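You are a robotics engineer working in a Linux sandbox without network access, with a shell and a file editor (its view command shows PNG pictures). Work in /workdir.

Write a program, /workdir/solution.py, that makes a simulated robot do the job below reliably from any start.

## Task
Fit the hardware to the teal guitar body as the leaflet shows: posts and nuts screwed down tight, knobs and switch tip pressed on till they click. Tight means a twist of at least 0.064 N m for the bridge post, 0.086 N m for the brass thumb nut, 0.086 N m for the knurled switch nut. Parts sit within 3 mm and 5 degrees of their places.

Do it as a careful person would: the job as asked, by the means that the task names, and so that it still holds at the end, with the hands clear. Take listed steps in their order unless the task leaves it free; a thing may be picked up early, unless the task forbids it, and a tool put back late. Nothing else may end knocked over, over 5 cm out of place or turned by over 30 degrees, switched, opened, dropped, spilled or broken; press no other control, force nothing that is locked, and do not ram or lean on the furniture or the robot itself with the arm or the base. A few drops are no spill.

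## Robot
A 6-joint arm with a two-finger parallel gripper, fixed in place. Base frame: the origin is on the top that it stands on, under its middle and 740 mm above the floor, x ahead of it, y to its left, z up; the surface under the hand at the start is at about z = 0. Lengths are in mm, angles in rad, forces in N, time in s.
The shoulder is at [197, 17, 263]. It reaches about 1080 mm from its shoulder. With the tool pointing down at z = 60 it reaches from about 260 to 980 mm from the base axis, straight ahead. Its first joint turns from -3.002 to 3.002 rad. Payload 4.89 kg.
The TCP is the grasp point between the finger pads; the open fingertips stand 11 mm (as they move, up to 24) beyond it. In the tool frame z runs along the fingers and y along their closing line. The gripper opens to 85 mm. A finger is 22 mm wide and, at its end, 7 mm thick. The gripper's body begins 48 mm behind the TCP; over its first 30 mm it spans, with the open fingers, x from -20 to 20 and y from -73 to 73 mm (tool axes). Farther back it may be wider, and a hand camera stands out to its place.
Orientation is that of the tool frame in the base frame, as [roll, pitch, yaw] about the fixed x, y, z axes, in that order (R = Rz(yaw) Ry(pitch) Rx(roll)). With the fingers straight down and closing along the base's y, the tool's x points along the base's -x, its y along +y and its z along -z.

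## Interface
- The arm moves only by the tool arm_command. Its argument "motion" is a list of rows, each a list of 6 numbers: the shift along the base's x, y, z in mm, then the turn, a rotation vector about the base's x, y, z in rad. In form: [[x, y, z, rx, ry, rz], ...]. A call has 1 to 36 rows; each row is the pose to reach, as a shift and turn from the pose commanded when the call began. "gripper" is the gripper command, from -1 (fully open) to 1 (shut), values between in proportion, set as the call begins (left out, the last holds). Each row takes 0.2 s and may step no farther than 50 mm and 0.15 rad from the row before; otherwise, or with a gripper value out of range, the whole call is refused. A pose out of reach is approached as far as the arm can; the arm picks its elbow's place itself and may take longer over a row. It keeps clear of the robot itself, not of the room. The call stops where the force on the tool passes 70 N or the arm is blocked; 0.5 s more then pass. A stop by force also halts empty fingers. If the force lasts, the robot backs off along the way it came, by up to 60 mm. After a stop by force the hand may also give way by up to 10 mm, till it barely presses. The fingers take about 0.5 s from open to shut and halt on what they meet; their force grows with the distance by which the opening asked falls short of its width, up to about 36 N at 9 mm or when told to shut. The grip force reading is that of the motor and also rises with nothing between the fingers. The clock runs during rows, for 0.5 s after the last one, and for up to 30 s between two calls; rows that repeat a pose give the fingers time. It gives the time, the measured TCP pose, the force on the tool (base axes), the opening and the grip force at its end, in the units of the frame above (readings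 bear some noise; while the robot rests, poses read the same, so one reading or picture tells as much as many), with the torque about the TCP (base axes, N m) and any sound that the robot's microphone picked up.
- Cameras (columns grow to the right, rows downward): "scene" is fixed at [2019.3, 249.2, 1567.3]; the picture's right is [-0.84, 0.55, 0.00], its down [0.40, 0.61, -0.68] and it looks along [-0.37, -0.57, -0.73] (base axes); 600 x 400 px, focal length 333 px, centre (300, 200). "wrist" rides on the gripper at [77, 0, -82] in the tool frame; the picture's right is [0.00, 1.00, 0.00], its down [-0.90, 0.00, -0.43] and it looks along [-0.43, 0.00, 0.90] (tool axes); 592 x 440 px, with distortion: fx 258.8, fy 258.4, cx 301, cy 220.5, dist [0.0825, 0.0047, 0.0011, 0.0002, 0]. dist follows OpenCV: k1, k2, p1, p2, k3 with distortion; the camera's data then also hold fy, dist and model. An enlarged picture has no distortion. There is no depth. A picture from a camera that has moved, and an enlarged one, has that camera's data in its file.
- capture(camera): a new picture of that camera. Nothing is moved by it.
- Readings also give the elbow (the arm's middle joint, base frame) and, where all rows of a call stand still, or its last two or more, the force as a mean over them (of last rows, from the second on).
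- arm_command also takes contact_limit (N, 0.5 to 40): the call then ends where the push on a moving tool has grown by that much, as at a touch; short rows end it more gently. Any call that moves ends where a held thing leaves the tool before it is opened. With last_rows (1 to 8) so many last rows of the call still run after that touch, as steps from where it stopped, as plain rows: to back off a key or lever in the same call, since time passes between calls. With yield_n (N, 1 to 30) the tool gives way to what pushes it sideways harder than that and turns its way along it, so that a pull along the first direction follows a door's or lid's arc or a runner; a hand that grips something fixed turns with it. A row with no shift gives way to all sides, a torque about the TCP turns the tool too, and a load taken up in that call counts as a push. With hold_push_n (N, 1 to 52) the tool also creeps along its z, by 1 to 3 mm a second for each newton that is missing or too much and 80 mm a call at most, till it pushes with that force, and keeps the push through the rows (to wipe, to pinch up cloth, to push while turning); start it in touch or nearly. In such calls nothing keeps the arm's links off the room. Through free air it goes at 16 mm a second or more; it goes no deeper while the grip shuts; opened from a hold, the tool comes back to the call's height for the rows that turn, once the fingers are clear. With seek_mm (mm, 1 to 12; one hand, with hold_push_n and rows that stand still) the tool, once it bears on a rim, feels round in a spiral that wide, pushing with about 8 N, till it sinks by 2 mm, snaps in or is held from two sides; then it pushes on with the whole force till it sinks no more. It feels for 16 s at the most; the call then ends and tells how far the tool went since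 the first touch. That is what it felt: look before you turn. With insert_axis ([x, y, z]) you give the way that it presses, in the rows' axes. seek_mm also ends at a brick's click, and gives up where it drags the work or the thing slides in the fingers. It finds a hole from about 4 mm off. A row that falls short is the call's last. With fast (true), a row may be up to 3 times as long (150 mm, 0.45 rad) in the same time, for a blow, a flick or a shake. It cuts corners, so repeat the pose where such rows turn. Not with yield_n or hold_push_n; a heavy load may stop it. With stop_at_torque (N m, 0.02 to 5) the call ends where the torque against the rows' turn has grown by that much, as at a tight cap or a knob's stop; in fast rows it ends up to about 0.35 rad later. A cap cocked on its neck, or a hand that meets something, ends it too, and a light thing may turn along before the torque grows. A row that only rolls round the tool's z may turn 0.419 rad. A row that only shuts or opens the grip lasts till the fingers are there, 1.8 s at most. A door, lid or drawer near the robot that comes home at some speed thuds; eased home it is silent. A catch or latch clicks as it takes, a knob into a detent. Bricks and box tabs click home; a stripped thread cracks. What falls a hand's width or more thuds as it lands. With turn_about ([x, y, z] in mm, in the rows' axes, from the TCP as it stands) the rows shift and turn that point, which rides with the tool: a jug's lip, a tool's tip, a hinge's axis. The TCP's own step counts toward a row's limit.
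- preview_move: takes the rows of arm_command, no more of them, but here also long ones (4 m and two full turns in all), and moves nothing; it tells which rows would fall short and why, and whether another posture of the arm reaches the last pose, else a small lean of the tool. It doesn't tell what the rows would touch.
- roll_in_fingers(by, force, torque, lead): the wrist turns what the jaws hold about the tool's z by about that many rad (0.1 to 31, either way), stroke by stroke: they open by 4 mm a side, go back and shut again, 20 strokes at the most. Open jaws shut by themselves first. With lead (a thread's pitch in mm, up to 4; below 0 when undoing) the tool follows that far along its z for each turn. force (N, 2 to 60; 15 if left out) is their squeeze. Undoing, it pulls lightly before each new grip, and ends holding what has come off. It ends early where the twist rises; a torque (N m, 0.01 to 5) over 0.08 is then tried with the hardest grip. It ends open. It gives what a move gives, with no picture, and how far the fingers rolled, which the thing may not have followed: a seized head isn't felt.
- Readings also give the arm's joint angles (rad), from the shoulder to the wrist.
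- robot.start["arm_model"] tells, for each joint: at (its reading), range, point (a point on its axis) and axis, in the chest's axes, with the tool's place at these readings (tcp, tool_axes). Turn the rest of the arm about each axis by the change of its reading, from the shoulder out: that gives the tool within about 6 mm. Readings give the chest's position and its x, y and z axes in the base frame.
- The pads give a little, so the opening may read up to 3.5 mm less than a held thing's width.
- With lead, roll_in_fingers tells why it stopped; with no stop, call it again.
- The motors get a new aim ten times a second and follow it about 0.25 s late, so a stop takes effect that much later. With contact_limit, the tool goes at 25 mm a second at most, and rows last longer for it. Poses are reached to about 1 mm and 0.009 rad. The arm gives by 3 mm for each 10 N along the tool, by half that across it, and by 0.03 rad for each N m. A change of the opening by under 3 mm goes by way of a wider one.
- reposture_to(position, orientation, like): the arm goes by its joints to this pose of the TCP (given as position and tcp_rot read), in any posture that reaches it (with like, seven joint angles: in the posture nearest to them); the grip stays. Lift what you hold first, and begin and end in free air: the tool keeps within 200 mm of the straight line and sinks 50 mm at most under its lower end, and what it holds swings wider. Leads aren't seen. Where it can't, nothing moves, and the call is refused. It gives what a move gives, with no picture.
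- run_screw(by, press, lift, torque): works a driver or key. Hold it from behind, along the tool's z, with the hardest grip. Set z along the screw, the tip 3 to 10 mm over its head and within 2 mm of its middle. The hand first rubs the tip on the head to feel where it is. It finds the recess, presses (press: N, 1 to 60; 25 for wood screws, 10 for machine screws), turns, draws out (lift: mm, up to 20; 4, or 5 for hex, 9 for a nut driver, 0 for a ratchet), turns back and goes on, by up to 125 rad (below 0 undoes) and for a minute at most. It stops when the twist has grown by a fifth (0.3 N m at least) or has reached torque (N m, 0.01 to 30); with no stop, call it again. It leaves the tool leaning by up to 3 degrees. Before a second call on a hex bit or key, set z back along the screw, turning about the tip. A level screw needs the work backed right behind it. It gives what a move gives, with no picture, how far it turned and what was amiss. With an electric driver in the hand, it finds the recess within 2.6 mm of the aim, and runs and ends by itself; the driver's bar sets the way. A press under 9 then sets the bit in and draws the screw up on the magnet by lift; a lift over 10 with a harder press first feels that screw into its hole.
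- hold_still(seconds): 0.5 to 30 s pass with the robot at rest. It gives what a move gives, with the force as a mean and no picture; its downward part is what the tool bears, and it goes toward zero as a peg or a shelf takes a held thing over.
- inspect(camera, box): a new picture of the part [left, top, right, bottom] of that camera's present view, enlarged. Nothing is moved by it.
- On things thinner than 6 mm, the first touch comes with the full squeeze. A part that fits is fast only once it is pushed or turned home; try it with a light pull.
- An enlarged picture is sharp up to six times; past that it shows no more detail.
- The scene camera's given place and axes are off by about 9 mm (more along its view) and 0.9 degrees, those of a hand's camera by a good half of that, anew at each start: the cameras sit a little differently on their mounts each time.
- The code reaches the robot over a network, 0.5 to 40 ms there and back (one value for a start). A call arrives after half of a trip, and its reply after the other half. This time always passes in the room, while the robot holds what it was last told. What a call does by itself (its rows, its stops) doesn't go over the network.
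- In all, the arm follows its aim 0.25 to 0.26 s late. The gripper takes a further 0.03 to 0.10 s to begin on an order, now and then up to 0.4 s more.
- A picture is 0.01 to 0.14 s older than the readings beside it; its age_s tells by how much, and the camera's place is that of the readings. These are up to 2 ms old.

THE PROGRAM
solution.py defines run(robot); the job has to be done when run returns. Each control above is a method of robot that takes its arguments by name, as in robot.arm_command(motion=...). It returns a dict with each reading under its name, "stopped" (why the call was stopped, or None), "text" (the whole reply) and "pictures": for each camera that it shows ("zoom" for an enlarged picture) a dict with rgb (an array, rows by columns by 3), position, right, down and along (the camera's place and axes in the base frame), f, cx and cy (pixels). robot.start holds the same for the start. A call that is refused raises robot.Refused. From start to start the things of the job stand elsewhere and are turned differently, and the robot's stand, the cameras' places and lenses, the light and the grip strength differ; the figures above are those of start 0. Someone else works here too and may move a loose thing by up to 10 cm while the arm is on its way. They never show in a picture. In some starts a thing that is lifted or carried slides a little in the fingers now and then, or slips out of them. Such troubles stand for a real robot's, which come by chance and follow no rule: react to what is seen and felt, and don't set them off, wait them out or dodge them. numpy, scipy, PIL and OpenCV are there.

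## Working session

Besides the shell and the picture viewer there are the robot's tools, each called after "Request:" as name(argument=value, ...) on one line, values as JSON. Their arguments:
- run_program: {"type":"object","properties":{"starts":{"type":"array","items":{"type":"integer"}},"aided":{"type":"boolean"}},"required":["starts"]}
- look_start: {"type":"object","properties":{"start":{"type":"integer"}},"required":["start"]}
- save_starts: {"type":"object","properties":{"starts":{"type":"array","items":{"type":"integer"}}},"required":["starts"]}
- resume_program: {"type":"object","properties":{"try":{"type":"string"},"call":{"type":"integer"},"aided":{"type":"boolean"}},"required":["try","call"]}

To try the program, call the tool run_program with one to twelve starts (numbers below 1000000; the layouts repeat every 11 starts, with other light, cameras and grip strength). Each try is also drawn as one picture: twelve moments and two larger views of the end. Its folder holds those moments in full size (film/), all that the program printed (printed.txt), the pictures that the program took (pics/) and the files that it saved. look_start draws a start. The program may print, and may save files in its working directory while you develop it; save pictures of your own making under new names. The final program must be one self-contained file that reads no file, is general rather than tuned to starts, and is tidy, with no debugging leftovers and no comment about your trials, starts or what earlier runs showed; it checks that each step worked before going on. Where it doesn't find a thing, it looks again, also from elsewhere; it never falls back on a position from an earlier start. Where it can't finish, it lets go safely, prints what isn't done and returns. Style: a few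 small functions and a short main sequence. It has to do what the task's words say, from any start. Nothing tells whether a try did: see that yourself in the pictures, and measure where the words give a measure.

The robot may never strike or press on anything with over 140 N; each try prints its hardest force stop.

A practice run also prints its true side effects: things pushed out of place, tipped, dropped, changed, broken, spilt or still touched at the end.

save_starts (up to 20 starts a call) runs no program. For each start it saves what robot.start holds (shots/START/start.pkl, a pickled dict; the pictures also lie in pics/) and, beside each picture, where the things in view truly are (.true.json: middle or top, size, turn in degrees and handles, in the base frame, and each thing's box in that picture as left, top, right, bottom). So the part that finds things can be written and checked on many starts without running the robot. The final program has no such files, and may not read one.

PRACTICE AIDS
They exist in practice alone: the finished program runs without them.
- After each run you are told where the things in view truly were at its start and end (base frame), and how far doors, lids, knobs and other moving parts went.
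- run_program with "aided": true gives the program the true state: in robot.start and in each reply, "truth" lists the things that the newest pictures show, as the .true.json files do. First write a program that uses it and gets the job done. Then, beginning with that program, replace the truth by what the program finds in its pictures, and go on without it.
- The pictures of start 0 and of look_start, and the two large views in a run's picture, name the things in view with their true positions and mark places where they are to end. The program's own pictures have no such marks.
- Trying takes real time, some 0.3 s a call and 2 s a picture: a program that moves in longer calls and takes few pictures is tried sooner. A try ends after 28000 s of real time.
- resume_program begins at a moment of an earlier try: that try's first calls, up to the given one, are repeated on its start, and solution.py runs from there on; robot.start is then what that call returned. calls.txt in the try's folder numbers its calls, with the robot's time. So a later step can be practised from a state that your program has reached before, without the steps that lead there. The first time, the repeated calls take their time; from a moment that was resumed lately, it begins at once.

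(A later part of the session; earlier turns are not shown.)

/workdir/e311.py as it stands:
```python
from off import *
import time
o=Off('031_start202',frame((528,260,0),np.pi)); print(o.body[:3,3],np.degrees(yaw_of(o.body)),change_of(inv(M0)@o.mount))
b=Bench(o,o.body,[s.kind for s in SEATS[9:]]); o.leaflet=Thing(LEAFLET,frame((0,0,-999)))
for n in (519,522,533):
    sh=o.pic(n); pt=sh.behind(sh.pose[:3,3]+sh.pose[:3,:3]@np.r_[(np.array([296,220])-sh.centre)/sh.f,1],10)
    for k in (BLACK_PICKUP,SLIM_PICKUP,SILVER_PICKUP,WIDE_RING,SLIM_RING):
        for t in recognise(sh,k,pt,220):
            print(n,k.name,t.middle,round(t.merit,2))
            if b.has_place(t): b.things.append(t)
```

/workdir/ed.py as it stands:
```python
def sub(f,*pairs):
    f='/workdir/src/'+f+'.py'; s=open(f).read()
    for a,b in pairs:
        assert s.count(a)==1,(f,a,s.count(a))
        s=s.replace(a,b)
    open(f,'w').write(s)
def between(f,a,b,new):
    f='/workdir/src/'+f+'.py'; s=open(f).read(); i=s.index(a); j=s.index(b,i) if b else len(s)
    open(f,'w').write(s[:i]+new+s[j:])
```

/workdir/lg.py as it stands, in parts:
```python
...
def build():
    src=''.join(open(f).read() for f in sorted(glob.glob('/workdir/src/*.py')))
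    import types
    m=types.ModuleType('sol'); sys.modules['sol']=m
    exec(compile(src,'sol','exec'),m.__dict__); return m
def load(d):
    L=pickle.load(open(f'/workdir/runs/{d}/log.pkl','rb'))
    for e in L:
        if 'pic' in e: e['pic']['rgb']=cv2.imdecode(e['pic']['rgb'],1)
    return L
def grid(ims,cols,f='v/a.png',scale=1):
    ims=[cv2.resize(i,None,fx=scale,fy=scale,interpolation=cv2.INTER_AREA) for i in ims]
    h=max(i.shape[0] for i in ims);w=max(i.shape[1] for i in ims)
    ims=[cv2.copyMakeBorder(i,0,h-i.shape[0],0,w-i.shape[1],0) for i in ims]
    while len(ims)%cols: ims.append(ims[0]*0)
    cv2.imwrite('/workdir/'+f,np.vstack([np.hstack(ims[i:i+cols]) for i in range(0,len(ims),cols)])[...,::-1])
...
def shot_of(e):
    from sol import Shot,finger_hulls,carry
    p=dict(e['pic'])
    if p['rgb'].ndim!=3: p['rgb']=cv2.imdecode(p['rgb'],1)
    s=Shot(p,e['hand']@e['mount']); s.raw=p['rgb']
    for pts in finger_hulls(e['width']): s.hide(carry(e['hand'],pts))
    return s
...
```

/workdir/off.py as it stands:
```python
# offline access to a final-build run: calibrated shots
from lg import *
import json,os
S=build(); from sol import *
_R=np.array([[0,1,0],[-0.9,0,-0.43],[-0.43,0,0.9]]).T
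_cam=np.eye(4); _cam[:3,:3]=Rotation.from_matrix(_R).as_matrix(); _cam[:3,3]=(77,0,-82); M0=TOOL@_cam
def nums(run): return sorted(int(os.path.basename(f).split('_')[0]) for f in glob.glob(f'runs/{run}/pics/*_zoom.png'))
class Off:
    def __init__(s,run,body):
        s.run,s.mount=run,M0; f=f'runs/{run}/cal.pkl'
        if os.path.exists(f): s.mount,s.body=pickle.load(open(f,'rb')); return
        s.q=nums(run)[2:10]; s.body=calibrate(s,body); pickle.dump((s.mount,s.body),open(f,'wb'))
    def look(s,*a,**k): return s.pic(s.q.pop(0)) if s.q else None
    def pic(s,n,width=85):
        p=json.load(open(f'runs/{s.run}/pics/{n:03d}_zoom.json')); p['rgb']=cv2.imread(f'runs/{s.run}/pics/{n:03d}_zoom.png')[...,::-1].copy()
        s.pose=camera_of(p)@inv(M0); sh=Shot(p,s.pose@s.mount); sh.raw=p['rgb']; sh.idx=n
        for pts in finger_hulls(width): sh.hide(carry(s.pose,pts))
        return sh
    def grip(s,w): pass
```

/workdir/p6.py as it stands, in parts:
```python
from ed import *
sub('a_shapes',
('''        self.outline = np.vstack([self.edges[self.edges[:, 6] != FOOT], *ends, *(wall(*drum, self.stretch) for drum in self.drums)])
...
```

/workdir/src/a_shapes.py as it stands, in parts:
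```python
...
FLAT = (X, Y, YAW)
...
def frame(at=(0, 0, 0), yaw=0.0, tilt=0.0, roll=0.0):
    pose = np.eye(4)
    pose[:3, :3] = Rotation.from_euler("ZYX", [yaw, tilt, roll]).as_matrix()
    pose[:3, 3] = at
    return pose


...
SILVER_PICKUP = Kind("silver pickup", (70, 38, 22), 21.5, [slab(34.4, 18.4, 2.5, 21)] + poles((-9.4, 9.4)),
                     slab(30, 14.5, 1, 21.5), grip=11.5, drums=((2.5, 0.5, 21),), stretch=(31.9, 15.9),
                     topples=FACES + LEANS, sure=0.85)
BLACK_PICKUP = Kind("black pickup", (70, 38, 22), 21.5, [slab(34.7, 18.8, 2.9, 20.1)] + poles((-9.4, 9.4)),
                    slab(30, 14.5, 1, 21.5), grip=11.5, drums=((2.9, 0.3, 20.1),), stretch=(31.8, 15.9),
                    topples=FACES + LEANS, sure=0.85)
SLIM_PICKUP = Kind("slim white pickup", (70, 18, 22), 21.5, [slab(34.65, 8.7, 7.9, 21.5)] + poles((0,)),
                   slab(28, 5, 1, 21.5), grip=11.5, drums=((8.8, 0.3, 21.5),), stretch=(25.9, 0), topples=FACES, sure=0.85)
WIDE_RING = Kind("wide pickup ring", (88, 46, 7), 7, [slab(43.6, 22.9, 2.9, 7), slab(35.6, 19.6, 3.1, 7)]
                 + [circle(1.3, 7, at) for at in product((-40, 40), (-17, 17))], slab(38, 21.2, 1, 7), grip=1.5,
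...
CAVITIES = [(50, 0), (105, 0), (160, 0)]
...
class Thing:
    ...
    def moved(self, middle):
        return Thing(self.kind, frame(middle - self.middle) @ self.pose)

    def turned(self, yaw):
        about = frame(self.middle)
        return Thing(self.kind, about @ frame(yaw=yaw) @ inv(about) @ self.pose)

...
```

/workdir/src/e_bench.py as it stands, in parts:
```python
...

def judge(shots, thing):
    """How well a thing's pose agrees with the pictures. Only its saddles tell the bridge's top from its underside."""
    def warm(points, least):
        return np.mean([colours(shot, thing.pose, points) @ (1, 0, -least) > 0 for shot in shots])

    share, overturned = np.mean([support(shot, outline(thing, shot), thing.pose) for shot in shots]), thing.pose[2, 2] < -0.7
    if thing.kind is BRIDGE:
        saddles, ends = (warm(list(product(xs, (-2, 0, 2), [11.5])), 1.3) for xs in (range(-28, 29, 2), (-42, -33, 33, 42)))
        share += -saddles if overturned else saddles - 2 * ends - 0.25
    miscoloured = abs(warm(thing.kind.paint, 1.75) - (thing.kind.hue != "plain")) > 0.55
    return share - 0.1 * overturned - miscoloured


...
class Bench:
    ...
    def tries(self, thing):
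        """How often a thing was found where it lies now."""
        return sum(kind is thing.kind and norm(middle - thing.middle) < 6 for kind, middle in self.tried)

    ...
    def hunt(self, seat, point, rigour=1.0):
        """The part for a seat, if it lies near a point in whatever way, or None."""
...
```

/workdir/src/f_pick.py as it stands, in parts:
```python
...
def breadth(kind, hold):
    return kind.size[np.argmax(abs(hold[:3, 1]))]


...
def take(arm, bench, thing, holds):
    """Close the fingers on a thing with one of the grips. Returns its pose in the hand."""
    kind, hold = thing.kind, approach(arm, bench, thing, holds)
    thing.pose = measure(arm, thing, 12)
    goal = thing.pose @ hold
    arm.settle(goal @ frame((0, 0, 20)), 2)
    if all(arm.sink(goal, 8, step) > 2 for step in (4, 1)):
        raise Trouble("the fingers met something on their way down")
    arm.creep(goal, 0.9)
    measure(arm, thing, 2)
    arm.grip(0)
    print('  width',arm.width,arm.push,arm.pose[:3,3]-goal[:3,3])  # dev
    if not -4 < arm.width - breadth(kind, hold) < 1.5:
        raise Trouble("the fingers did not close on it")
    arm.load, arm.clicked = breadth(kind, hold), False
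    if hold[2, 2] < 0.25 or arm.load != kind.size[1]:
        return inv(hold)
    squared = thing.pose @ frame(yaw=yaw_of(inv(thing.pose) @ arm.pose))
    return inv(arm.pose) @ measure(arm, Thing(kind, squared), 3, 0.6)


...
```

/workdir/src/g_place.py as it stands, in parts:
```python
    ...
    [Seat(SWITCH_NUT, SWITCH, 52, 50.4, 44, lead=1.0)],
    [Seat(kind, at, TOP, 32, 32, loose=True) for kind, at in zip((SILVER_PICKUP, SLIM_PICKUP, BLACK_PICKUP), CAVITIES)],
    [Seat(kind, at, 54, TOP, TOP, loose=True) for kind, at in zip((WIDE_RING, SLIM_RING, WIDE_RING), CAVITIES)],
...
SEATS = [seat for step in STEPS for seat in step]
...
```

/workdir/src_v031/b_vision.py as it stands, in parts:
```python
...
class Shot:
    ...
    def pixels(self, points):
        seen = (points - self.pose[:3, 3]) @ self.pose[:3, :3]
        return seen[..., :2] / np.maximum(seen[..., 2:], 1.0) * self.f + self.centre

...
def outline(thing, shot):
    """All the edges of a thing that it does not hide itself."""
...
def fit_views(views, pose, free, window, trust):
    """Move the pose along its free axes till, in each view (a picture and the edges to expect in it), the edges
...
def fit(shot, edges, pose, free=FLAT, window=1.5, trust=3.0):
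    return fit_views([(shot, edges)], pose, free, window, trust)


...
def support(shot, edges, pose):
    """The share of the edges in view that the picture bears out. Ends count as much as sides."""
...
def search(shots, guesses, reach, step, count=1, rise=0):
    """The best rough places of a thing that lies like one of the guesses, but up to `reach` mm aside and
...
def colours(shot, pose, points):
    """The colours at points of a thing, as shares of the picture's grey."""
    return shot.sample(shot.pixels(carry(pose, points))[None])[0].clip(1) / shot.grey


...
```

Request:
resume_program(try="031_start202", call=447, aided=false)

```text
start 202: the program ran to its end; ended at 3520 s after 899 calls; force stops 0; side effects: none; picture: runs/035_start202/film.png
truly, at the start (base frame, mm): black pickup middle [198.0, 405.0, 11.0], turned -172.0 degrees; wide pickup ring middle [226.0, 281.0, 4.0], turned -179.0 degrees; slim white pickup middle [130.0, 392.0, 11.0], turned -169.0 degrees; slim pickup ring middle [119.0, 289.0, 4.0], turned 178.0 degrees; silver pickup middle [50.0, 390.0, 11.0], turned -163.0 degrees; wide pickup ring middle [42.0, 267.0, 4.0], turned -176.0 degrees; saddle bridge middle [744.0, 351.0, 6.0], turned -180.0 degrees; tailpiece middle [806.0, 346.0, 6.0], turned 168.0 degrees; jack cup middle [905.0, 347.0, 13.0], turned -172.0 degrees; bridge post middle [689.0, 57.0, 19.0], turned -177.0 degrees; bridge post middle [647.0, 55.0, 19.0], turned -177.0 degrees; brass thumb nut middle [730.0, 60.0, 21.0], turned -177.0 degrees; brass thumb nut middle [772.0, 62.0, 21.0], turned -177.0 degrees; control knob middle [727.0, 271.0, 8.0], turned -174.0 degrees; control knob middle [749.0, 157.0, 8.0], turned -153.0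 degrees; control knob middle [808.0, 197.0, 8.0], turned 163.0 degrees
truly, at the end (base frame, mm): black pickup middle [368.0, 262.0, 43.0], turned 179.0 degrees; wide pickup ring middle [226.0, 281.0, 4.0], turned -179.0 degrees; slim white pickup middle [423.0, 260.0, 43.0], turned 179.0 degrees; slim pickup ring middle [119.0, 289.0, 4.0], turned 178.0 degrees; silver pickup middle [423.0, 342.0, 61.0], turned -178.0 degrees; wide pickup ring middle [42.0, 267.0, 4.0], turned -176.0 degrees; saddle bridge middle [527.0, 259.0, 56.0], turned 179.0 degrees; tailpiece middle [574.0, 259.0, 52.0], turned 179.0 degrees; switch disc middle [341.0, 181.0, 43.0], turned -173.0 degrees; bridge post middle [527.0, 223.0, 47.0], turned -162.0 degrees; bridge post middle [528.0, 297.0, 47.0], turned -176.0 degrees; brass thumb nut middle [573.0, 218.0, 63.0], turned -151.0 degrees; brass thumb nut middle [574.0, 300.0, 63.0], turned 165.0 degrees; knurled switch nut middle [341.0, 181.0, 48.0], turned 173.0 degrees; teal guitar body middle [477.0, 262.0, 35.0], turned 179.0 degrees; leaflet middle [389.0, -20.0, 133.0], turned 179.0 degrees
.........................................................................................................................................................................................................................................................................................................................................................................................................................................................................................................................................................................................................................................................................................................................................................................................................................................................................................................................................................................................................................................................................................................................................................................................................................................................................................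..........................................................................................................................................................................................................................................................................................................................................................................................................................................................................................................................................................................................................................................................................................................................................................................................................................................................................................................................................................................................................................................................................................................................................................................................................................................................................................................
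```

```bash
cd /workdir && grep -v "^\.\.\." runs/035_start202/printed.txt | cut -c1-170 | grep -v "^survey" | head -190; pgrep -fa python
```

```text
   >> 1158.9 2.26 times; it has an f, cx and cy of its own
  missing ['silver pickup']
===== silver pickup (50, 0) 1223.7
  hunt [9, 10, 11, 12] [166.22 412.93  18.97] body [ 365. -151.] lean 135 bottom -2.3 1.01
  hunt [9, 10, 11, 12] [166.22 412.93  18.97] body [ 365. -151.] lean 135 bottom -2.3 1.01
  hunt [9, 10, 11, 12] [164.91 413.19  22.47] body [ 366. -151.] lean 125 bottom 0.6 0.86
  grip 6.0 of 6.0 yaw -177 tilt -0.37 [-0.   12.75  2.99] clear 129
  measure 13 [-1.69  1.81 -0.  ] 1.04 0.88
  measure 14 [-1.88  0.51  0.  ] -2.7 0.85
  width 70.0 0.29 [-0.01  0.25  0.23]
  set down [-0.18 -0.53 -1.61] -0.81 hand [1.57 1.2  0.  ]
silver pickup: it had to be stood up first, trying again
  TROUBLE at 1306.6 [370.3 355.3  65.2] [370.27 340.59  61.96]
  hunt [15, 16, 17, 18] [369.87 354.9   53.09] body [161. -94.] lean 180 bottom 42.1 1.14
  hunt [15, 16, 17, 18] [369.88 354.91  52.93] body [161. -94.] lean 180 bottom 41.9 1.12
  hunt [15, 16, 17, 18] [370.58 355.03  52.32] body [160. -94.] lean 0 bottom 41.3 1.08
  grip 4.5 of 4.5 yaw -91 tilt -0.37 [-0.   -9.68 -6.36] clear 133
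  measure 19 [ 0.82 -2.92  0.  ] -0.55 0.96
  measure 20 [-1.22 -1.28  0.  ] -0.32 0.84
  width 69.9 0.25 [ 0.27 -0.15  0.45]
  set down [ 0.1   0.1  -1.72] -1.24 hand [1.57 1.2  0.  ]
silver pickup: it had to be stood up first, trying again
  TROUBLE at 1396.4 [370.6 358.6  69.3] [370.48 341.24  59.63]
  hunt [21, 22, 23, 24] [369.78 341.64  60.91] body [161. -80.] lean 90 bottom 41.9 1.1
  hunt [21, 22, 23, 24] [369.99 340.97  60.91] body [160. -80.] lean 90 bottom 41.9 1.08
  hunt [21, 22, 23, 24] [369.71 342.24  61.61] body [161. -81.] lean 90 bottom 42.6 0.92
  grip 8.4 of 8.4 yaw -90 tilt -0.37 [ 0.   -8.36 29.18] clear 133
  measure 25 [ 0.67 -1.94 -0.  ] -0.72 1.15
  measure 26 [-0.28 -0.18 -0.  ] -0.05 1.03
  width 69.8 0.05 [ 0.17  0.43 -0.17]
  set down [-1.15  0.01 -0.82] 2.59 hand [ 1.57  1.2  -0.  ]
silver pickup: it had to be stood up first, trying again
  TROUBLE at 1488.4 [369.3 349.5  70.7] [369.3  341.1   52.54]
  hunt [27, 28, 29, 30] [369.03 341.5   53.66] body [161. -80.] lean 180 bottom 42.7 1.1
  hunt [27, 28, 29, 30] [368.81 341.81  52.93] body [162. -81.] lean 180 bottom 41.9 1.09
  hunt [27, 28, 29, 30] [368.82 341.81  52.93] body [162. -81.] lean 180 bottom 41.9 1.07
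  grip 4.4 of 4.4 yaw -91 tilt -0.37 [ 0.   -9.68 -6.36] clear 133
  measure 31 [ 0.73 -1.61  0.  ] -0.18 1.13
  measure 32 [-0.37  0.25  0.  ] -1.15 1.05
  width 70.1 0.44 [-0.02  0.14 -0.22]
   >> 1567.6 stopped in row 8: the held thing left the tool; the commanded pose is now the measured one
silver pickup: it slipped out of the fingers, trying again
  TROUBLE at 1567.6 [370.7 357.7 117.4] [370.51 348.02 100.04]
  hunt [33, 34, 35, 36] [363.89 367.03  52.19] body [ 167. -106.] lean 180 bottom 41.2 1.15
  hunt [33, 34, 35, 36] [363.88 366.95  53.52] body [ 167. -106.] lean 0 bottom 42.5 1.13
  hunt [33, 34, 35, 36] [363.68 367.    52.93] body [ 167. -106.] lean 180 bottom 41.9 1.11
  grip 4.6 of 4.6 yaw -100 tilt -0.37 [ 0.    9.68 -6.36] clear 133
  measure 37 [ 0.67 -1.86 -0.  ] 0.07 0.86
  measure 38 [-1.72  0.1   0.  ] -0.06 0.75
  width 69.8 2.39 [-0.62  0.19  0.35]
  set down [0.1  0.9  0.38] 2.74 hand [1.57 1.2  0.  ]
silver pickup: it had to be stood up first, trying again
  TROUBLE at 1664.8 [370.6 359.4  71.4] [370.55 342.06  61.69]
  hunt [39, 40, 41, 42] [369.59 340.91  60.91] body [161. -80.] lean 90 bottom 41.9 1.14
  hunt [39, 40, 41, 42] [369.53 341.03  61.26] body [161. -80.] lean 90 bottom 42.3 1.12
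  hunt [39, 40, 41, 42] [369.78 340.32  60.91] body [161. -79.] lean 90 bottom 41.9 1.09
  grip 3.1 of 3.1 yaw -90 tilt -0.0 [ 0.    1.9  10.75] clear 133
  measure 43 [ 0.67 -1.28 -0.  ] -0.99 1.0
  measure 44 [-0.35 -0.39  0.  ] 0.12 0.92
  width 69.8 0.37 [0.05 0.41 0.5 ]
  set down [-0.01 -0.29 -0.02] 2.93 hand [-1.58  0.    0.  ]
silver pickup: it had to be moved to a freer place, trying again
  TROUBLE at 1748.2 [370.4 340.6  59.4] [370.4  340.84  61.3 ]
  hunt [45, 46, 47, 48] [370.22 340.86  61.92] body [160. -80.] lean 90 bottom 42.9 1.2
  hunt [45, 46, 47, 48] [370.21 341.22  60.91] body [160. -80.] lean 90 bottom 41.9 1.12
  hunt [45, 46, 47, 48] [369.92 341.96  60.91] body [160. -81.] lean 90 bottom 41.9 1.11
  push 10.3 [321.23 341.25  74.5 ] [ 1.   -0.01 -0.  ]
  pushed [53.97 -0.65 -0.4 ] None
silver pickup: it had to be moved to a freer place, trying again
  TROUBLE at 1829.2 [375.8 341.1 113.9] [419.2  340.47  61.92]
  hunt [49, 50, 51, 52] [422.23 339.99  61.14] body [108. -79.] lean 90 bottom 42.1 1.11
  hunt [49, 50, 51, 52] [422.66 339.63  61.42] body [108. -79.] lean 90 bottom 42.4 1.09
  hunt [49, 50, 51, 52] [422.35 340.11  60.91] body [108. -79.] lean 90 bottom 41.9 1.07
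  grip 7.6 of 7.6 yaw 91 tilt -0.37 [ 0.    8.36 29.18] clear 55
  measure 53 [ 1.41  1.18 -0.  ] -0.86 0.66
  measure 54 [-2.08  1.23  0.  ] -0.15 0.61
  width 69.7 0.65 [-0.56 -0.08  0.3 ]
   >> 1903.6 stopped in row 8: the held thing left the tool; the commanded pose is now the measured one
silver pickup: it slipped out of the fingers, trying again
  TROUBLE at 1903.6 [423.5 315.  115.6] [423.26 333.18 107.24]
  hunt [55, 56, 57, 58] [418.61 345.28  52.93] body [112. -84.] lean 180 bottom 41.9 0.92
  hunt [55, 56, 57, 58] [416.43 344.82  53.32] body [114. -84.] lean 180 bottom 42.3 0.91
  hunt [55, 56, 57, 58] [416.69 346.43  52.29] body [114. -86.] lean 116 bottom 28.6 0.83
  grip 4.6 of 4.6 yaw -80 tilt -0.37 [ 0.   -9.68 -6.36] clear 133
  measure 59 [ 0.6  -2.18 -0.  ] -0.01 0.89
  measure 60 [-0.12 -0.44  0.  ] -1.6 0.74
  width 70.0 0.09 [-0.48 -0.45  0.11]
  set down [-0.2   0.1  -1.82] -1.44 hand [ 1.57  1.2  -0.  ]
silver pickup: it had to be stood up first, trying again
  TROUBLE at 1992.5 [370.3 358.6  69.2] [370.21 341.26  59.49]
  hunt [61, 62, 63, 64] [370.21 341.59  61.32] body [160. -80.] lean 90 bottom 42.3 1.16
  hunt [61, 62, 63, 64] [370.25 341.76  60.91] body [160. -81.] lean 90 bottom 41.9 1.11
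  hunt [61, 62, 63, 64] [370.16 342.82  60.91] body [160. -82.] lean 90 bottom 41.9 1.03
  grip 4.1 of 4.1 yaw -90 tilt -0.0 [-0.   -1.9   3.75] clear 133
  measure 65 [ 0.09 -1.51  0.  ] -0.24 1.01
  measure 66 [ 0.36 -0.48 -0.  ] -0.12 0.9
  width 70.2 0.12 [ 0.04 -0.13  0.09]
  set down [ 1.95 -0.29  0.28] -0.6 hand [-1.58  0.    0.  ]
silver pickup: it had to be moved to a freer place, trying again
  TROUBLE at 2072.7 [372.4 348.1  59.7] [372.35 340.85  61.6 ]
  hunt [67, 68, 69, 70] [372.36 342.11  61.6 ] body [158. -81.] lean 90 bottom 42.6 1.19
  hunt [67, 68, 69, 70] [372.3  342.4   60.91] body [158. -81.] lean 90 bottom 41.9 1.15
  hunt [67, 68, 69, 70] [372.32 342.63  61.52] body [158. -81.] lean 90 bottom 42.5 1.05
  push 10.9 [323.36 342.38  74.18] [ 1.   -0.01 -0.  ]
  pushed [52.24 -0.68 -0.08] None
silver pickup: it had to be moved to a freer place, trying again
  TROUBLE at 2154.6 [378.3 342.6 113.8] [419.6  341.85  61.6 ]
  hunt [71, 72, 73, 74] [422.5  340.95  61.36] body [108. -80.] lean 90 bottom 42.4 1.13
  hunt [71, 72, 73, 74] [423.13 341.3   60.91] body [107. -80.] lean 90 bottom 41.9 1.03
  hunt [71, 72, 73, 74] [423.36 342.34  60.73] body [107. -81.] lean 90 bottom 41.7 0.98
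  grip 4.1 of 4.1 yaw -89 tilt -0.0 [-0.   13.9  10.75] clear 133
  measure 75 [ 0.9  -1.54 -0.  ] -0.12 1.06
  measure 76 [-0.36 -0.28 -0.  ] -0.06 0.95
  width 70.0 0.24 [-0.6   0.34  0.34]
  set down [-0.41  0.01  0.28] 1.94 hand [-1.58  0.    0.  ]
silver pickup: it had to be moved to a freer place, trying again
  TROUBLE at 2241.0 [370.  341.4  75.5] [369.98 341.12  61.61]
  hunt [77, 78, 79, 80] [370.72 321.91  61.41] body [160. -61.] lean 90 bottom 42.4 0.78
  hunt [77, 78, 79, 80] [370.86 322.37  60.91] body [159. -61.] lean 90 bottom 41.9 0.76
  hunt [77, 78, 79, 80] [372.47 321.58  60.91] body [158. -60.] lean 90 bottom 41.9 0.75
  missing ['silver pickup']
  hunt [89, 90, 91, 92] [369.8  322.53  60.91] body [161. -61.] lean 90 bottom 41.9 0.81
  hunt [89, 90, 91, 92] [370.76 322.59  61.34] body [160. -61.] lean 90 bottom 42.3 0.79
  hunt [89, 90, 91, 92] [370.47 322.49  60.91] body [160. -61.] lean 90 bottom 41.9 0.78
  hunt [93, 94, 95, 96] [501.43 264.64  65.57] body [29. -4.] lean 127 bottom 41.6 0.65
  hunt [93, 94, 95, 96] [501.07 262.45  63.4 ] body [29. -2.] lean 132 bottom 41.9 0.64
  hunt [93, 94, 95, 96] [482.17 320.24  66.51] body [ 48. -60.] lean 100 bottom 39.5 0.61
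  hunt [97, 98, 99, 100] [463.75 396.18  79.97] body [  67. -135.] lean 82 bottom 53.4 0.5
  hunt [97, 98, 99, 100] [528.17 424.03  37.06] body [   3. -164.] lean 116 bottom 10.5 0.44
  hunt [97, 98, 99, 100] [479.43 376.69  56.43] body [  51. -116.] lean 104 bottom 35.3 0.42
  hunt [101, 102, 103, 104] [197.06 470.37  18.91] body [ 334. -208.] lean 90 bottom -0.1 0.52
  hunt [101, 102, 103, 104] [209.31 470.17  19.02] body [ 322. -208.] lean 90 bottom 0.0 0.52
  hunt [101, 102, 103, 104] [367.63 469.59  34.26] body [ 163. -208.] lean 90 bottom 15.3 0.51
  hunt [105, 106, 107, 108] [240.26 290.99  17.18] body [290. -29.] lean 80 bottom -3.5 0.69
  hunt [105, 106, 107, 108] [238.24 291.1   15.04] body [292. -29.] lean 90 bottom -4.0 0.69
  hunt [105, 106, 107, 108] [238.9  290.95  18.91] body [291. -29.] lean 90 bottom -0.1 0.68
  hunt [109, 110, 111, 112] [300.47 270.75  50.64] body [230.  -9.] lean 55 bottom 28.8 0.75
  hunt [109, 110, 111, 112] [299.24 252.19  52.93] body [231.   9.] lean 116 bottom 28.4 0.69
  hunt [109, 110, 111, 112] [298.54 265.69  63.4 ] body [232.  -4.] lean 132 bottom 41.9 0.65
  hunt [113, 114, 115, 116] [525.05 249.85  69.37] body [ 5. 11.] lean 107 bottom 42.9 0.71
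  hunt [113, 114, 115, 116] [542.63 259.22  49.98] body [-13.   1.] lean 136 bottom 28.9 0.7
  hunt [113, 114, 115, 116] [545.86 246.67  46.8 ] body [-16.  14.] lean 167 bottom 28.0 0.69
  hunt [117, 118, 119, 120] [370.81 322.04  61.76] body [160. -61.] lean 90 bottom 42.8 0.83
  hunt [117, 118, 119, 120] [369.73 335.76  59.31] body [161. -75.] lean 129 bottom 37.6 0.81
  hunt [117, 118, 119, 120] [370.9  321.55  61.69] body [159. -60.] lean 90 bottom 42.7 0.8
  grip 4.4 of 4.4 yaw -90 tilt -0.37 [-0.    8.36 29.18] clear 133
  measure 121 [ 7.08 -0.94  0.  ] -0.29 0.34
silver pickup: it is not where it was expected, trying again
  TROUBLE at 2758.6 [371.4 361.5 124.9] [370.81 322.04  61.76]
  hunt [122, 123, 124, 125] [370.06 336.81  66.62] body [160. -76.] lean 172 bottom 53.2 0.8
  hunt [122, 123, 124, 125] [371.11 329.77  59.2 ] body [159. -69.] lean 69 bottom 37.5 0.77
  hunt [122, 123, 124, 125] [371.03 322.35  60.91] body [159. -61.] lean 90 bottom 41.9 0.75
  missing ['silver pickup']
  hunt [134, 135, 136, 137] [369.05 337.31  64.66] body [161. -76.] lean 172 bottom 49.3 0.79
  hunt [134, 135, 136, 137] [370.6  322.5   60.91] body [160. -61.] lean 90 bottom 41.9 0.77
  hunt [134, 135, 136, 137] [370.41 328.5   59.37] body [160. -67.] lean 72 bottom 37.9 0.76
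  hunt [138, 139, 140, 141] [534.67 263.29  81.37] body [-5. -3.] lean 108 bottom 59.9 0.79
  hunt [138, 139, 140, 141] [542.16 270.5   58.04] body [-12. -10.] lean 148 bottom 38.6 0.76
  hunt [138, 139, 140, 141] [542.15 270.46  58.05] body [-12. -10.] lean 148 bottom 38.7 0.76
  hunt [142, 143, 144, 145] [435.61 377.56  81.44] body [  95. -117.] lean 79 bottom 59.1 0.52
  hunt [142, 143, 144, 145] [385.21 370.49  30.55] body [ 145. -109.] lean 106 bottom 1.8 0.51
  hunt [142, 143, 144, 145] [402.07 391.11  43.51] body [ 129. -130.] lean 74 bottom 22.2 0.46
  hunt [146, 147, 148, 149] [368.52 343.61  56.44] body [162. -82.] lean 116 bottom 30.5 0.63
  hunt [146, 147, 148, 149] [215.65 408.21  20.11] body [ 315. -146.] lean 98 bottom -0.3 0.57
  hunt [146, 147, 148, 149] [208.08 407.38  21.4 ] body [ 323. -145.] lean 132 bottom -0.1 0.51
  hunt [150, 151, 152, 153] [298.27 274.77  56.59] body [232. -13.] lean 104 bottom 35.5 0.66
  hunt [150, 151, 152, 153] [256.37 285.7   57.63] body [274. -24.] lean 98 bottom 34.0 0.64
  hunt [150, 151, 152, 153] [296.09 271.14  52.93] body [234. -10.] lean 180 bottom 41.9 0.64
  hunt [154, 155, 156, 157] [297.85 262.08  68.71] body [232.  -1.] lean 127 bottom 45.3 0.68
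  hunt [154, 155, 156, 157] [297.22 265.35  63.4 ] body [233.  -4.] lean 132 bottom 41.9 0.63
  hunt [154, 155, 156, 157] [301.13 254.61  46.41] body [229.   7.] lean 175 bottom 32.2 0.62
  hunt [158, 159, 160, 161] [503.61 261.9   55.39] body [26. -1.] lean 106 bottom 32.4 0.84
  hunt [158, 159, 160, 161] [505.49 259.69  51.48] body [25.  1.] lean 75 bottom 30.3 0.83
  hunt [158, 159, 160, 161] [503.56 258.01  55.89] body [26.  2.] lean 106 bottom 34.6 0.8
  hunt [162, 163, 164, 165] [370.35 322.29  60.91] body [160. -61.] lean 90 bottom 41.9 0.75
  hunt [162, 163, 164, 165] [370.83 328.36  59.66] body [160. -67.] lean 73 bottom 38.3 0.73
  hunt [162, 163, 164, 165] [371.74 330.27  55.95] body [159. -69.] lean 113 bottom 34.2 0.73
  grip 3.1 of 3.1 yaw -90 tilt -0.0 [-0.    1.9  10.75] clear 131
  measure 166 [-6.37  7.77 -0.  ] -0.24 0.68
  measure 167 [ 0.47  0.88 -0.  ] -3.12 0.33
silver pickup: it is not where it was expected, trying again
  TROUBLE at 3276.7 [363.7 330.1  59.9] [363.99 330.06  60.91]
  hunt [168, 169, 170, 171] [366.47 343.89  60.91] body [164. -83.] lean 90 bottom 41.9 1.11
  hunt [168, 169, 170, 171] [366.45 343.96  60.9 ] body [164. -83.] lean 90 bottom 41.9 1.11
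  hunt [168, 169, 170, 171] [365.92 342.5   63.1 ] body [164. -81.] lean 90 bottom 44.1 0.83
  push 12.5 [317.48 344.42  73.49] [ 1.   -0.01 -0.  ]
  pushed [54.32 -1.22 -0.79] None
silver pickup: it had to be moved to a freer place, trying again
  TROUBLE at 3357.0 [372.2 344.1 113.2] [415.8  343.36  60.91]
  hunt [172, 173, 174, 175] [419.9  341.55  60.91] body [111. -81.] lean 90 bottom 41.9 1.08
```

```bash
cd /workdir && cat > e315.py <<'E'
from lg import *
import re,os
S=build(); from sol import *
def evid(shots,t):
    out=[]
    P=t.kind.edges[t.kind.edges[:,2]==22]
    for s in shots:
        sight=s.pose[:3,3]-t.middle; f=t.pose[:3,2]@sight/norm(sight)
        if f>0.2:
            pose,sh=fit(s,P,t.pose,(X,Y),0.8,1.0)
            ring=[colours(s,t.pose,P[:,:3]+k*P[:,3:6]).mean(axis=1) for k in (-1.5,0,1.5)]
            con=np.median(np.ptp(ring,axis=0)/np.mean(ring,axis=0))
            out.append(f'f{f:.2f} s{support(s,P,t.pose):.2f} c{con:.3f}')
    return out
ims=[]
for run in ('035_start202','029_start163','029_start164','029_start166','029_start167','029_start172','029_start173'):
    L=pickle.load(open(f'runs/{run}/log.pkl','rb')); seen=set(); kind=None
    for l in open(f'runs/{run}/printed.txt'):
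        if l.startswith('====='): kind={'silver':SILVER_PICKUP,'black':BLACK_PICKUP}.get(l.split()[1]) or (SLIM_PICKUP if 'white' in l else None)
        m=re.match(r'  hunt (\[.*?\]) \[(.*?)\].* lean (\d+) bottom (\S+) (\S+)',l)
        if m and kind and m[1] not in seen and float(m[5])>0.9 and int(m[3])%90==0 and eval(m[1])[0]<(50 if '035' in run else 999):
            seen.add(m[1]); shots=[shot_of(L[i]) for i in eval(m[1])]; mid=np.array(m[2].split(),float); lean=np.radians(int(m[3]))
            print(run[-3:],kind.name,m[1],m[3])
            for roll in (lean,lean-np.pi):
                g=[Thing(kind,frame(roll=roll)).moved(mid).turned(y) for y in np.radians(np.arange(0,180,2))]
                t=search(shots,g,2,0.9,rise=0.1)[0]; t=Thing(kind,fit_views([(s,outline(t,s)) for s in shots],t.pose,FLAT,1.0,5.0)[0],t.merit)
                print('    ',round(np.degrees(roll)),round(t.merit,2),round(judge(shots,t),2),evid(shots,t))
            if '035' in run and len(ims)<16:
                for s in shots: c=s.pixels(mid).astype(int); ims.append(cv2.resize(s.raw[max(c[1]-90,0):c[1]+90,c[0]-110:c[0]+110],None,fx=1.6,fy=1.6))
grid(ims,4)
E
time python e315.py
```

```text
202 silver pickup [15, 16, 17, 18] 180
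     180 0.78 0.41 []
     0 0.67 0.47 ['f1.00 s1.00 c0.474', 'f0.87 s0.36 c0.454', 'f0.84 s0.25 c0.287', 'f0.83 s0.94 c0.417']
202 silver pickup [21, 22, 23, 24] 90
     90 0.67 0.43 ['f0.40 s0.33 c0.067']
     -90 0.65 0.42 ['f0.41 s0.38 c0.062']
202 silver pickup [27, 28, 29, 30] 180
     180 0.76 0.38 []
     0 0.67 0.44 ['f1.00 s1.00 c0.389', 'f0.85 s0.22 c0.375', 'f0.85 s0.32 c0.413', 'f0.85 s1.00 c0.423']
202 silver pickup [33, 34, 35, 36] 180
     180 0.76 0.45 []
     0 0.65 0.55 ['f1.00 s0.61 c0.451', 'f0.88 s0.38 c0.267', 'f0.83 s0.92 c0.281', 'f0.83 s0.51 c0.364']
202 silver pickup [39, 40, 41, 42] 90
     90 0.65 0.44 ['f0.40 s0.42 c0.063']
     -90 0.67 0.45 ['f0.49 s0.43 c0.423']
202 silver pickup [45, 46, 47, 48] 90
     90 0.68 0.5 ['f0.40 s0.42 c0.059']
     -90 0.66 0.51 ['f0.40 s0.43 c0.060']
202 silver pickup [49, 50, 51, 52] 90
     90 0.65 0.44 ['f0.25 s0.45 c0.041', 'f0.36 s0.45 c0.065']
     -90 0.65 0.45 ['f0.50 s0.68 c0.482']
163 silver pickup [21, 22, 23, 24] 180
     180 0.75 0.39 []
     0 0.44 0.36 ['f0.99 s0.24 c0.043', 'f0.92 s0.13 c0.024', 'f0.82 s0.18 c0.031', 'f0.90 s0.24 c0.039']
163 silver pickup [27, 28, 29, 30] 90
     90 0.6 0.45 ['f0.50 s0.10 c0.024']
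     -90 0.62 0.5 ['f0.21 s0.48 c0.144', 'f0.39 s1.00 c0.404']
163 silver pickup [33, 34, 35, 36] 0
     0 0.71 0.55 ['f1.00 s0.72 c0.567', 'f0.85 s0.93 c0.433', 'f0.85 s0.58 c0.488', 'f0.85 s1.00 c0.409']
     -180 0.8 0.35 []
163 slim white pickup [44, 45, 46, 47] 0
     0 0.77 0.74 ['f1.00 s0.94 c0.422', 'f0.92 s0.69 c0.191', 'f0.86 s0.81 c0.680', 'f0.87 s0.86 c0.317']
     -180 0.82 0.52 []
163 slim white pickup [51, 52, 53, 54] 90
     90 0.53 0.35 ['f0.40 s0.35 c0.117']
     -90 0.5 0.32 ['f0.42 s0.40 c0.110']
164 silver pickup [17, 18, 19, 20] 90
     90 0.59 0.46 ['f0.40 s0.20 c0.281']
     -90 0.61 0.51 ['f0.47 s0.36 c0.060']
164 silver pickup [23, 24, 25, 26] 180
     180 0.77 0.43 []
     0 0.49 0.51 ['f1.00 s0.27 c0.054', 'f0.85 s0.08 c0.013', 'f0.85 s0.11 c0.003', 'f0.84 s0.20 c0.032']
164 silver pickup [29, 30, 31, 32] 90
     90 0.65 0.44 ['f0.50 s0.11 c0.024']
     -90 0.63 0.5 ['f0.38 s0.83 c0.455']
164 silver pickup [35, 36, 37, 38] 0
     0 0.73 0.61 ['f1.00 s0.87 c0.535', 'f0.83 s0.66 c0.494', 'f0.86 s1.00 c0.467', 'f0.86 s0.88 c0.496']
     -180 0.8 0.3 []
164 slim white pickup [48, 49, 50, 51] 90
     90 0.77 0.74 ['f0.45 s1.00 c0.677']
     -90 0.78 0.69 ['f0.32 s0.58 c0.111', 'f0.21 s0.47 c0.101']
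164 slim white pickup [54, 55, 56, 57] 0
     0 0.73 0.8 ['f1.00 s1.00 c0.272', 'f0.85 s0.92 c0.439', 'f0.85 s0.84 c0.173', 'f0.85 s0.86 c0.185']
     -180 0.8 0.52 []
166 slim white pickup [30, 31, 32, 33] 0
     0 0.72 0.79 ['f1.00 s0.85 c0.209', 'f0.84 s0.90 c0.417', 'f0.86 s0.74 c0.187', 'f0.84 s0.86 c0.184']
     -180 0.78 0.49 []
167 slim white pickup [30, 31, 32, 33] 90
     90 0.7 0.56 []
     -90 0.67 0.5 ['f0.55 s0.06 c0.027']
167 slim white pickup [36, 37, 38, 39] 90
     90 0.66 0.62 ['f0.52 s0.96 c0.447']
     -90 0.67 0.57 []
167 slim white pickup [42, 43, 44, 45] 0
     0 0.71 0.72 ['f1.00 s0.81 c0.154', 'f0.85 s1.00 c0.374', 'f0.85 s0.65 c0.105', 'f0.85 s0.92 c0.177']
     -180 0.79 0.46 []
172 silver pickup [18, 19, 20, 21] 180
     180 0.75 0.55 []
     0 0.44 0.48 ['f0.96 s0.25 c0.038', 'f0.84 s0.22 c0.033', 'f0.94 s0.26 c0.033', 'f0.76 s0.24 c0.026']
172 silver pickup [24, 25, 26, 27] 90
     90 0.61 0.36 ['f0.49 s0.09 c0.024']
     -90 0.63 0.52 ['f0.21 s0.51 c0.164', 'f0.39 s0.98 c0.465']
172 silver pickup [36, 37, 38, 39] 90
     90 0.62 0.4 ['f0.49 s0.09 c0.025']
     -90 0.64 0.54 ['f0.21 s0.52 c0.166', 'f0.39 s0.89 c0.455']
172 slim white pickup [67, 68, 69, 70] 0
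     0 0.73 0.82 ['f1.00 s0.94 c0.205', 'f0.85 s0.94 c0.447', 'f0.85 s0.79 c0.178', 'f0.85 s0.88 c0.145']
     -180 0.81 0.57 []
173 slim white pickup [62, 63, 64, 65] 0
     0 0.69 0.7 ['f1.00 s0.78 c0.167', 'f0.89 s0.86 c0.127', 'f0.90 s0.90 c0.303', 'f0.85 s0.85 c0.152']
     -180 0.75 0.4 []
real	0m38.380s
user	0m37.598s
sys	0m0.311s
```

View /workdir/v/a.png

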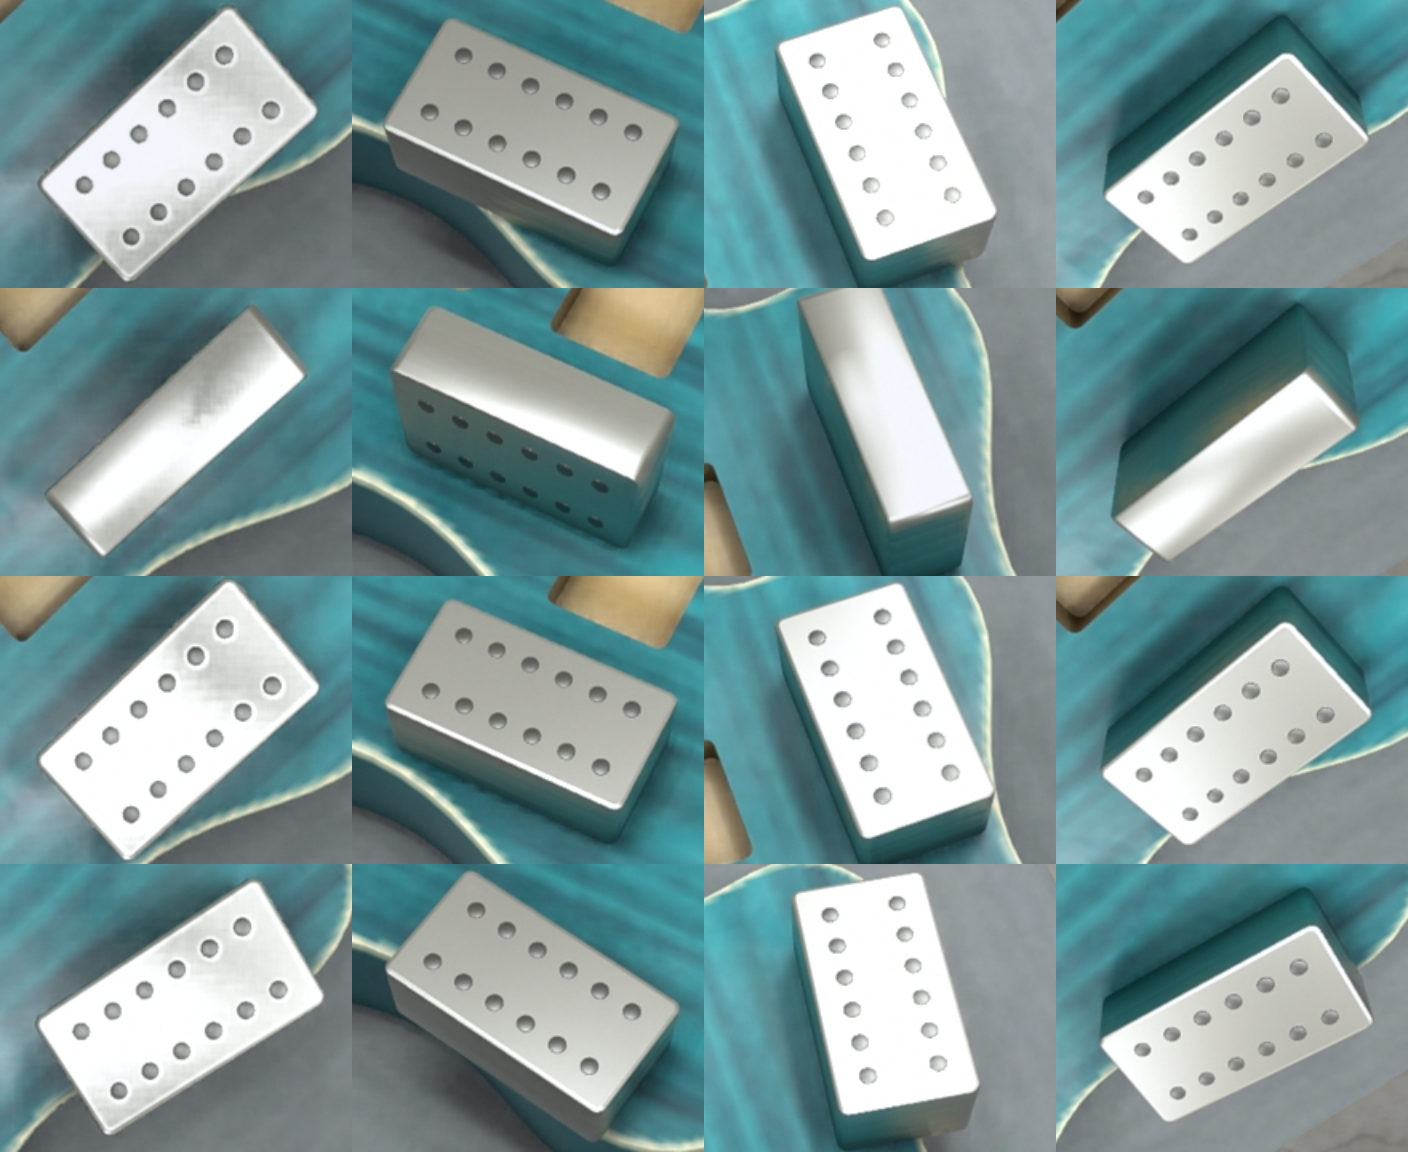

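```bash
cd /workdir && python - <<'E'
from ed import *
sub('e_bench',('''def judge(shots, thing):
    """How well a thing's pose agrees with the pictures. Only its saddles tell the bridge's top from its underside."""
''','''def pole_sign(shots, thing):
    """1 where a pickup's poles show as its pose has them, -1 where they should but do not, 0 where none faces a camera."""
    rims, contrasts = thing.kind.edges[thing.kind.edges[:, 2] == thing.kind.size[2]], []
    for shot in shots:
        sight = shot.pose[:3, 3] - thing.middle
        if sight @ thing.pose[:3, 2] > 0.3 * norm(sight):
            across = [colours(shot, thing.pose, rims[:, :3] + by * rims[:, 3:6]).mean(axis=1) for by in (-1.5, 0, 1.5)]
            contrasts.append(np.median(np.ptp(across, axis=0) / np.mean(across, axis=0)))
    return np.clip((max(contrasts, default=0.15) - 0.15) / 0.1, -1, 1)


def judge(shots, thing):
    """How well a thing's pose agrees with the pictures. Only saddles and poles tell the top of the bridge and of
    a pickup from the underside."""
'''),
('''    miscoloured =''','''    if thing.kind in PICKUPS:
        share += 0.25 * pole_sign(shots, thing)
    miscoloured ='''))
sub('a_shapes',('''WIDE_RING = Kind''','''PICKUPS = SILVER_PICKUP, SLIM_PICKUP, BLACK_PICKUP
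WIDE_RING = Kind'''))
sub('g_place',('zip((SILVER_PICKUP, SLIM_PICKUP, BLACK_PICKUP), CAVITIES)','zip(PICKUPS, CAVITIES)'))
sub('f_pick',('''    arm.load, arm.clicked = breadth(kind, hold), False
''','''    arm.load, arm.clicked, bench.tried = breadth(kind, hold), False, []
'''))
sub('e_bench',('''"""How often a thing was found where it lies now."""''','''"""How often a thing was found where it lies now without being gripped."""'''))
E
cat > e316.py <<'E'
exec(open('e311.py').read())
import cProfile,pstats
o.q=[489,492,496,499]; pr=cProfile.Profile(); pr.enable(); r=b.hunt(SEATS[9],np.array([170,405,20.])); pr.disable(); print(r.middle)
pstats.Stats(pr).sort_stats('cumtime').print_stats(16)
E
python e316.py | tail -30 | cut -c1-150
```

```text
533 wide pickup ring [ 42.29 267.58   3.5 ] 1.85
533 slim pickup ring [119.34 288.72   3.5 ] 1.9
  hunt [489, 492, 496, 499] [166.69 413.06  21.22] body [ 364. -151.] lean 135 bottom -0.0 0.98
  hunt [489, 492, 496, 499] [167.83 413.11  21.4 ] body [ 363. -151.] lean 132 bottom -0.1 0.98
  hunt [489, 492, 496, 499] [169.33 412.96  20.59] body [ 361. -151.] lean 127 bottom -1.2 0.89
[166.69 413.06  21.22]
         13064930 function calls (13064271 primitive calls) in 90.599 seconds

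   Ordered by: cumulative time
   List reduced from 330 to 16 due to restriction <16>

   ncalls  tottime  percall  cumtime  percall filename:lineno(function)
        1    0.009    0.009   90.599   90.599 sol:981(hunt)
      258    0.558    0.002   83.838    0.325 sol:475(search)
     1032    3.555    0.003   56.932    0.055 sol:460(likeness)
    44160   50.533    0.001   50.533    0.001 {matchTemplate}
       85    0.008    0.000   40.561    0.477 sol:899(study)
    44800    6.732    0.000   13.550    0.000 sol:349(outline)
    44160    1.835    0.000   12.677    0.000 sol:452(shadow)
    47360    3.350    0.000    9.328    0.000 sol:367(showing)
   351388    7.147    0.000    7.147    0.000 {method 'reduce' of 'numpy.ufunc' objects}
       80    0.080    0.001    5.329    0.067 sol:410(fit_views)
     3200    0.006    0.000    4.692    0.001 sol:416(<genexpr>)
     2560    0.073    0.000    4.686    0.002 sol:399(misfit)
     3200    0.767    0.000    3.706    0.001 sol:378(edge_gaps)
    11279    0.011    0.000    2.133    0.000 sol:345(sample)
```

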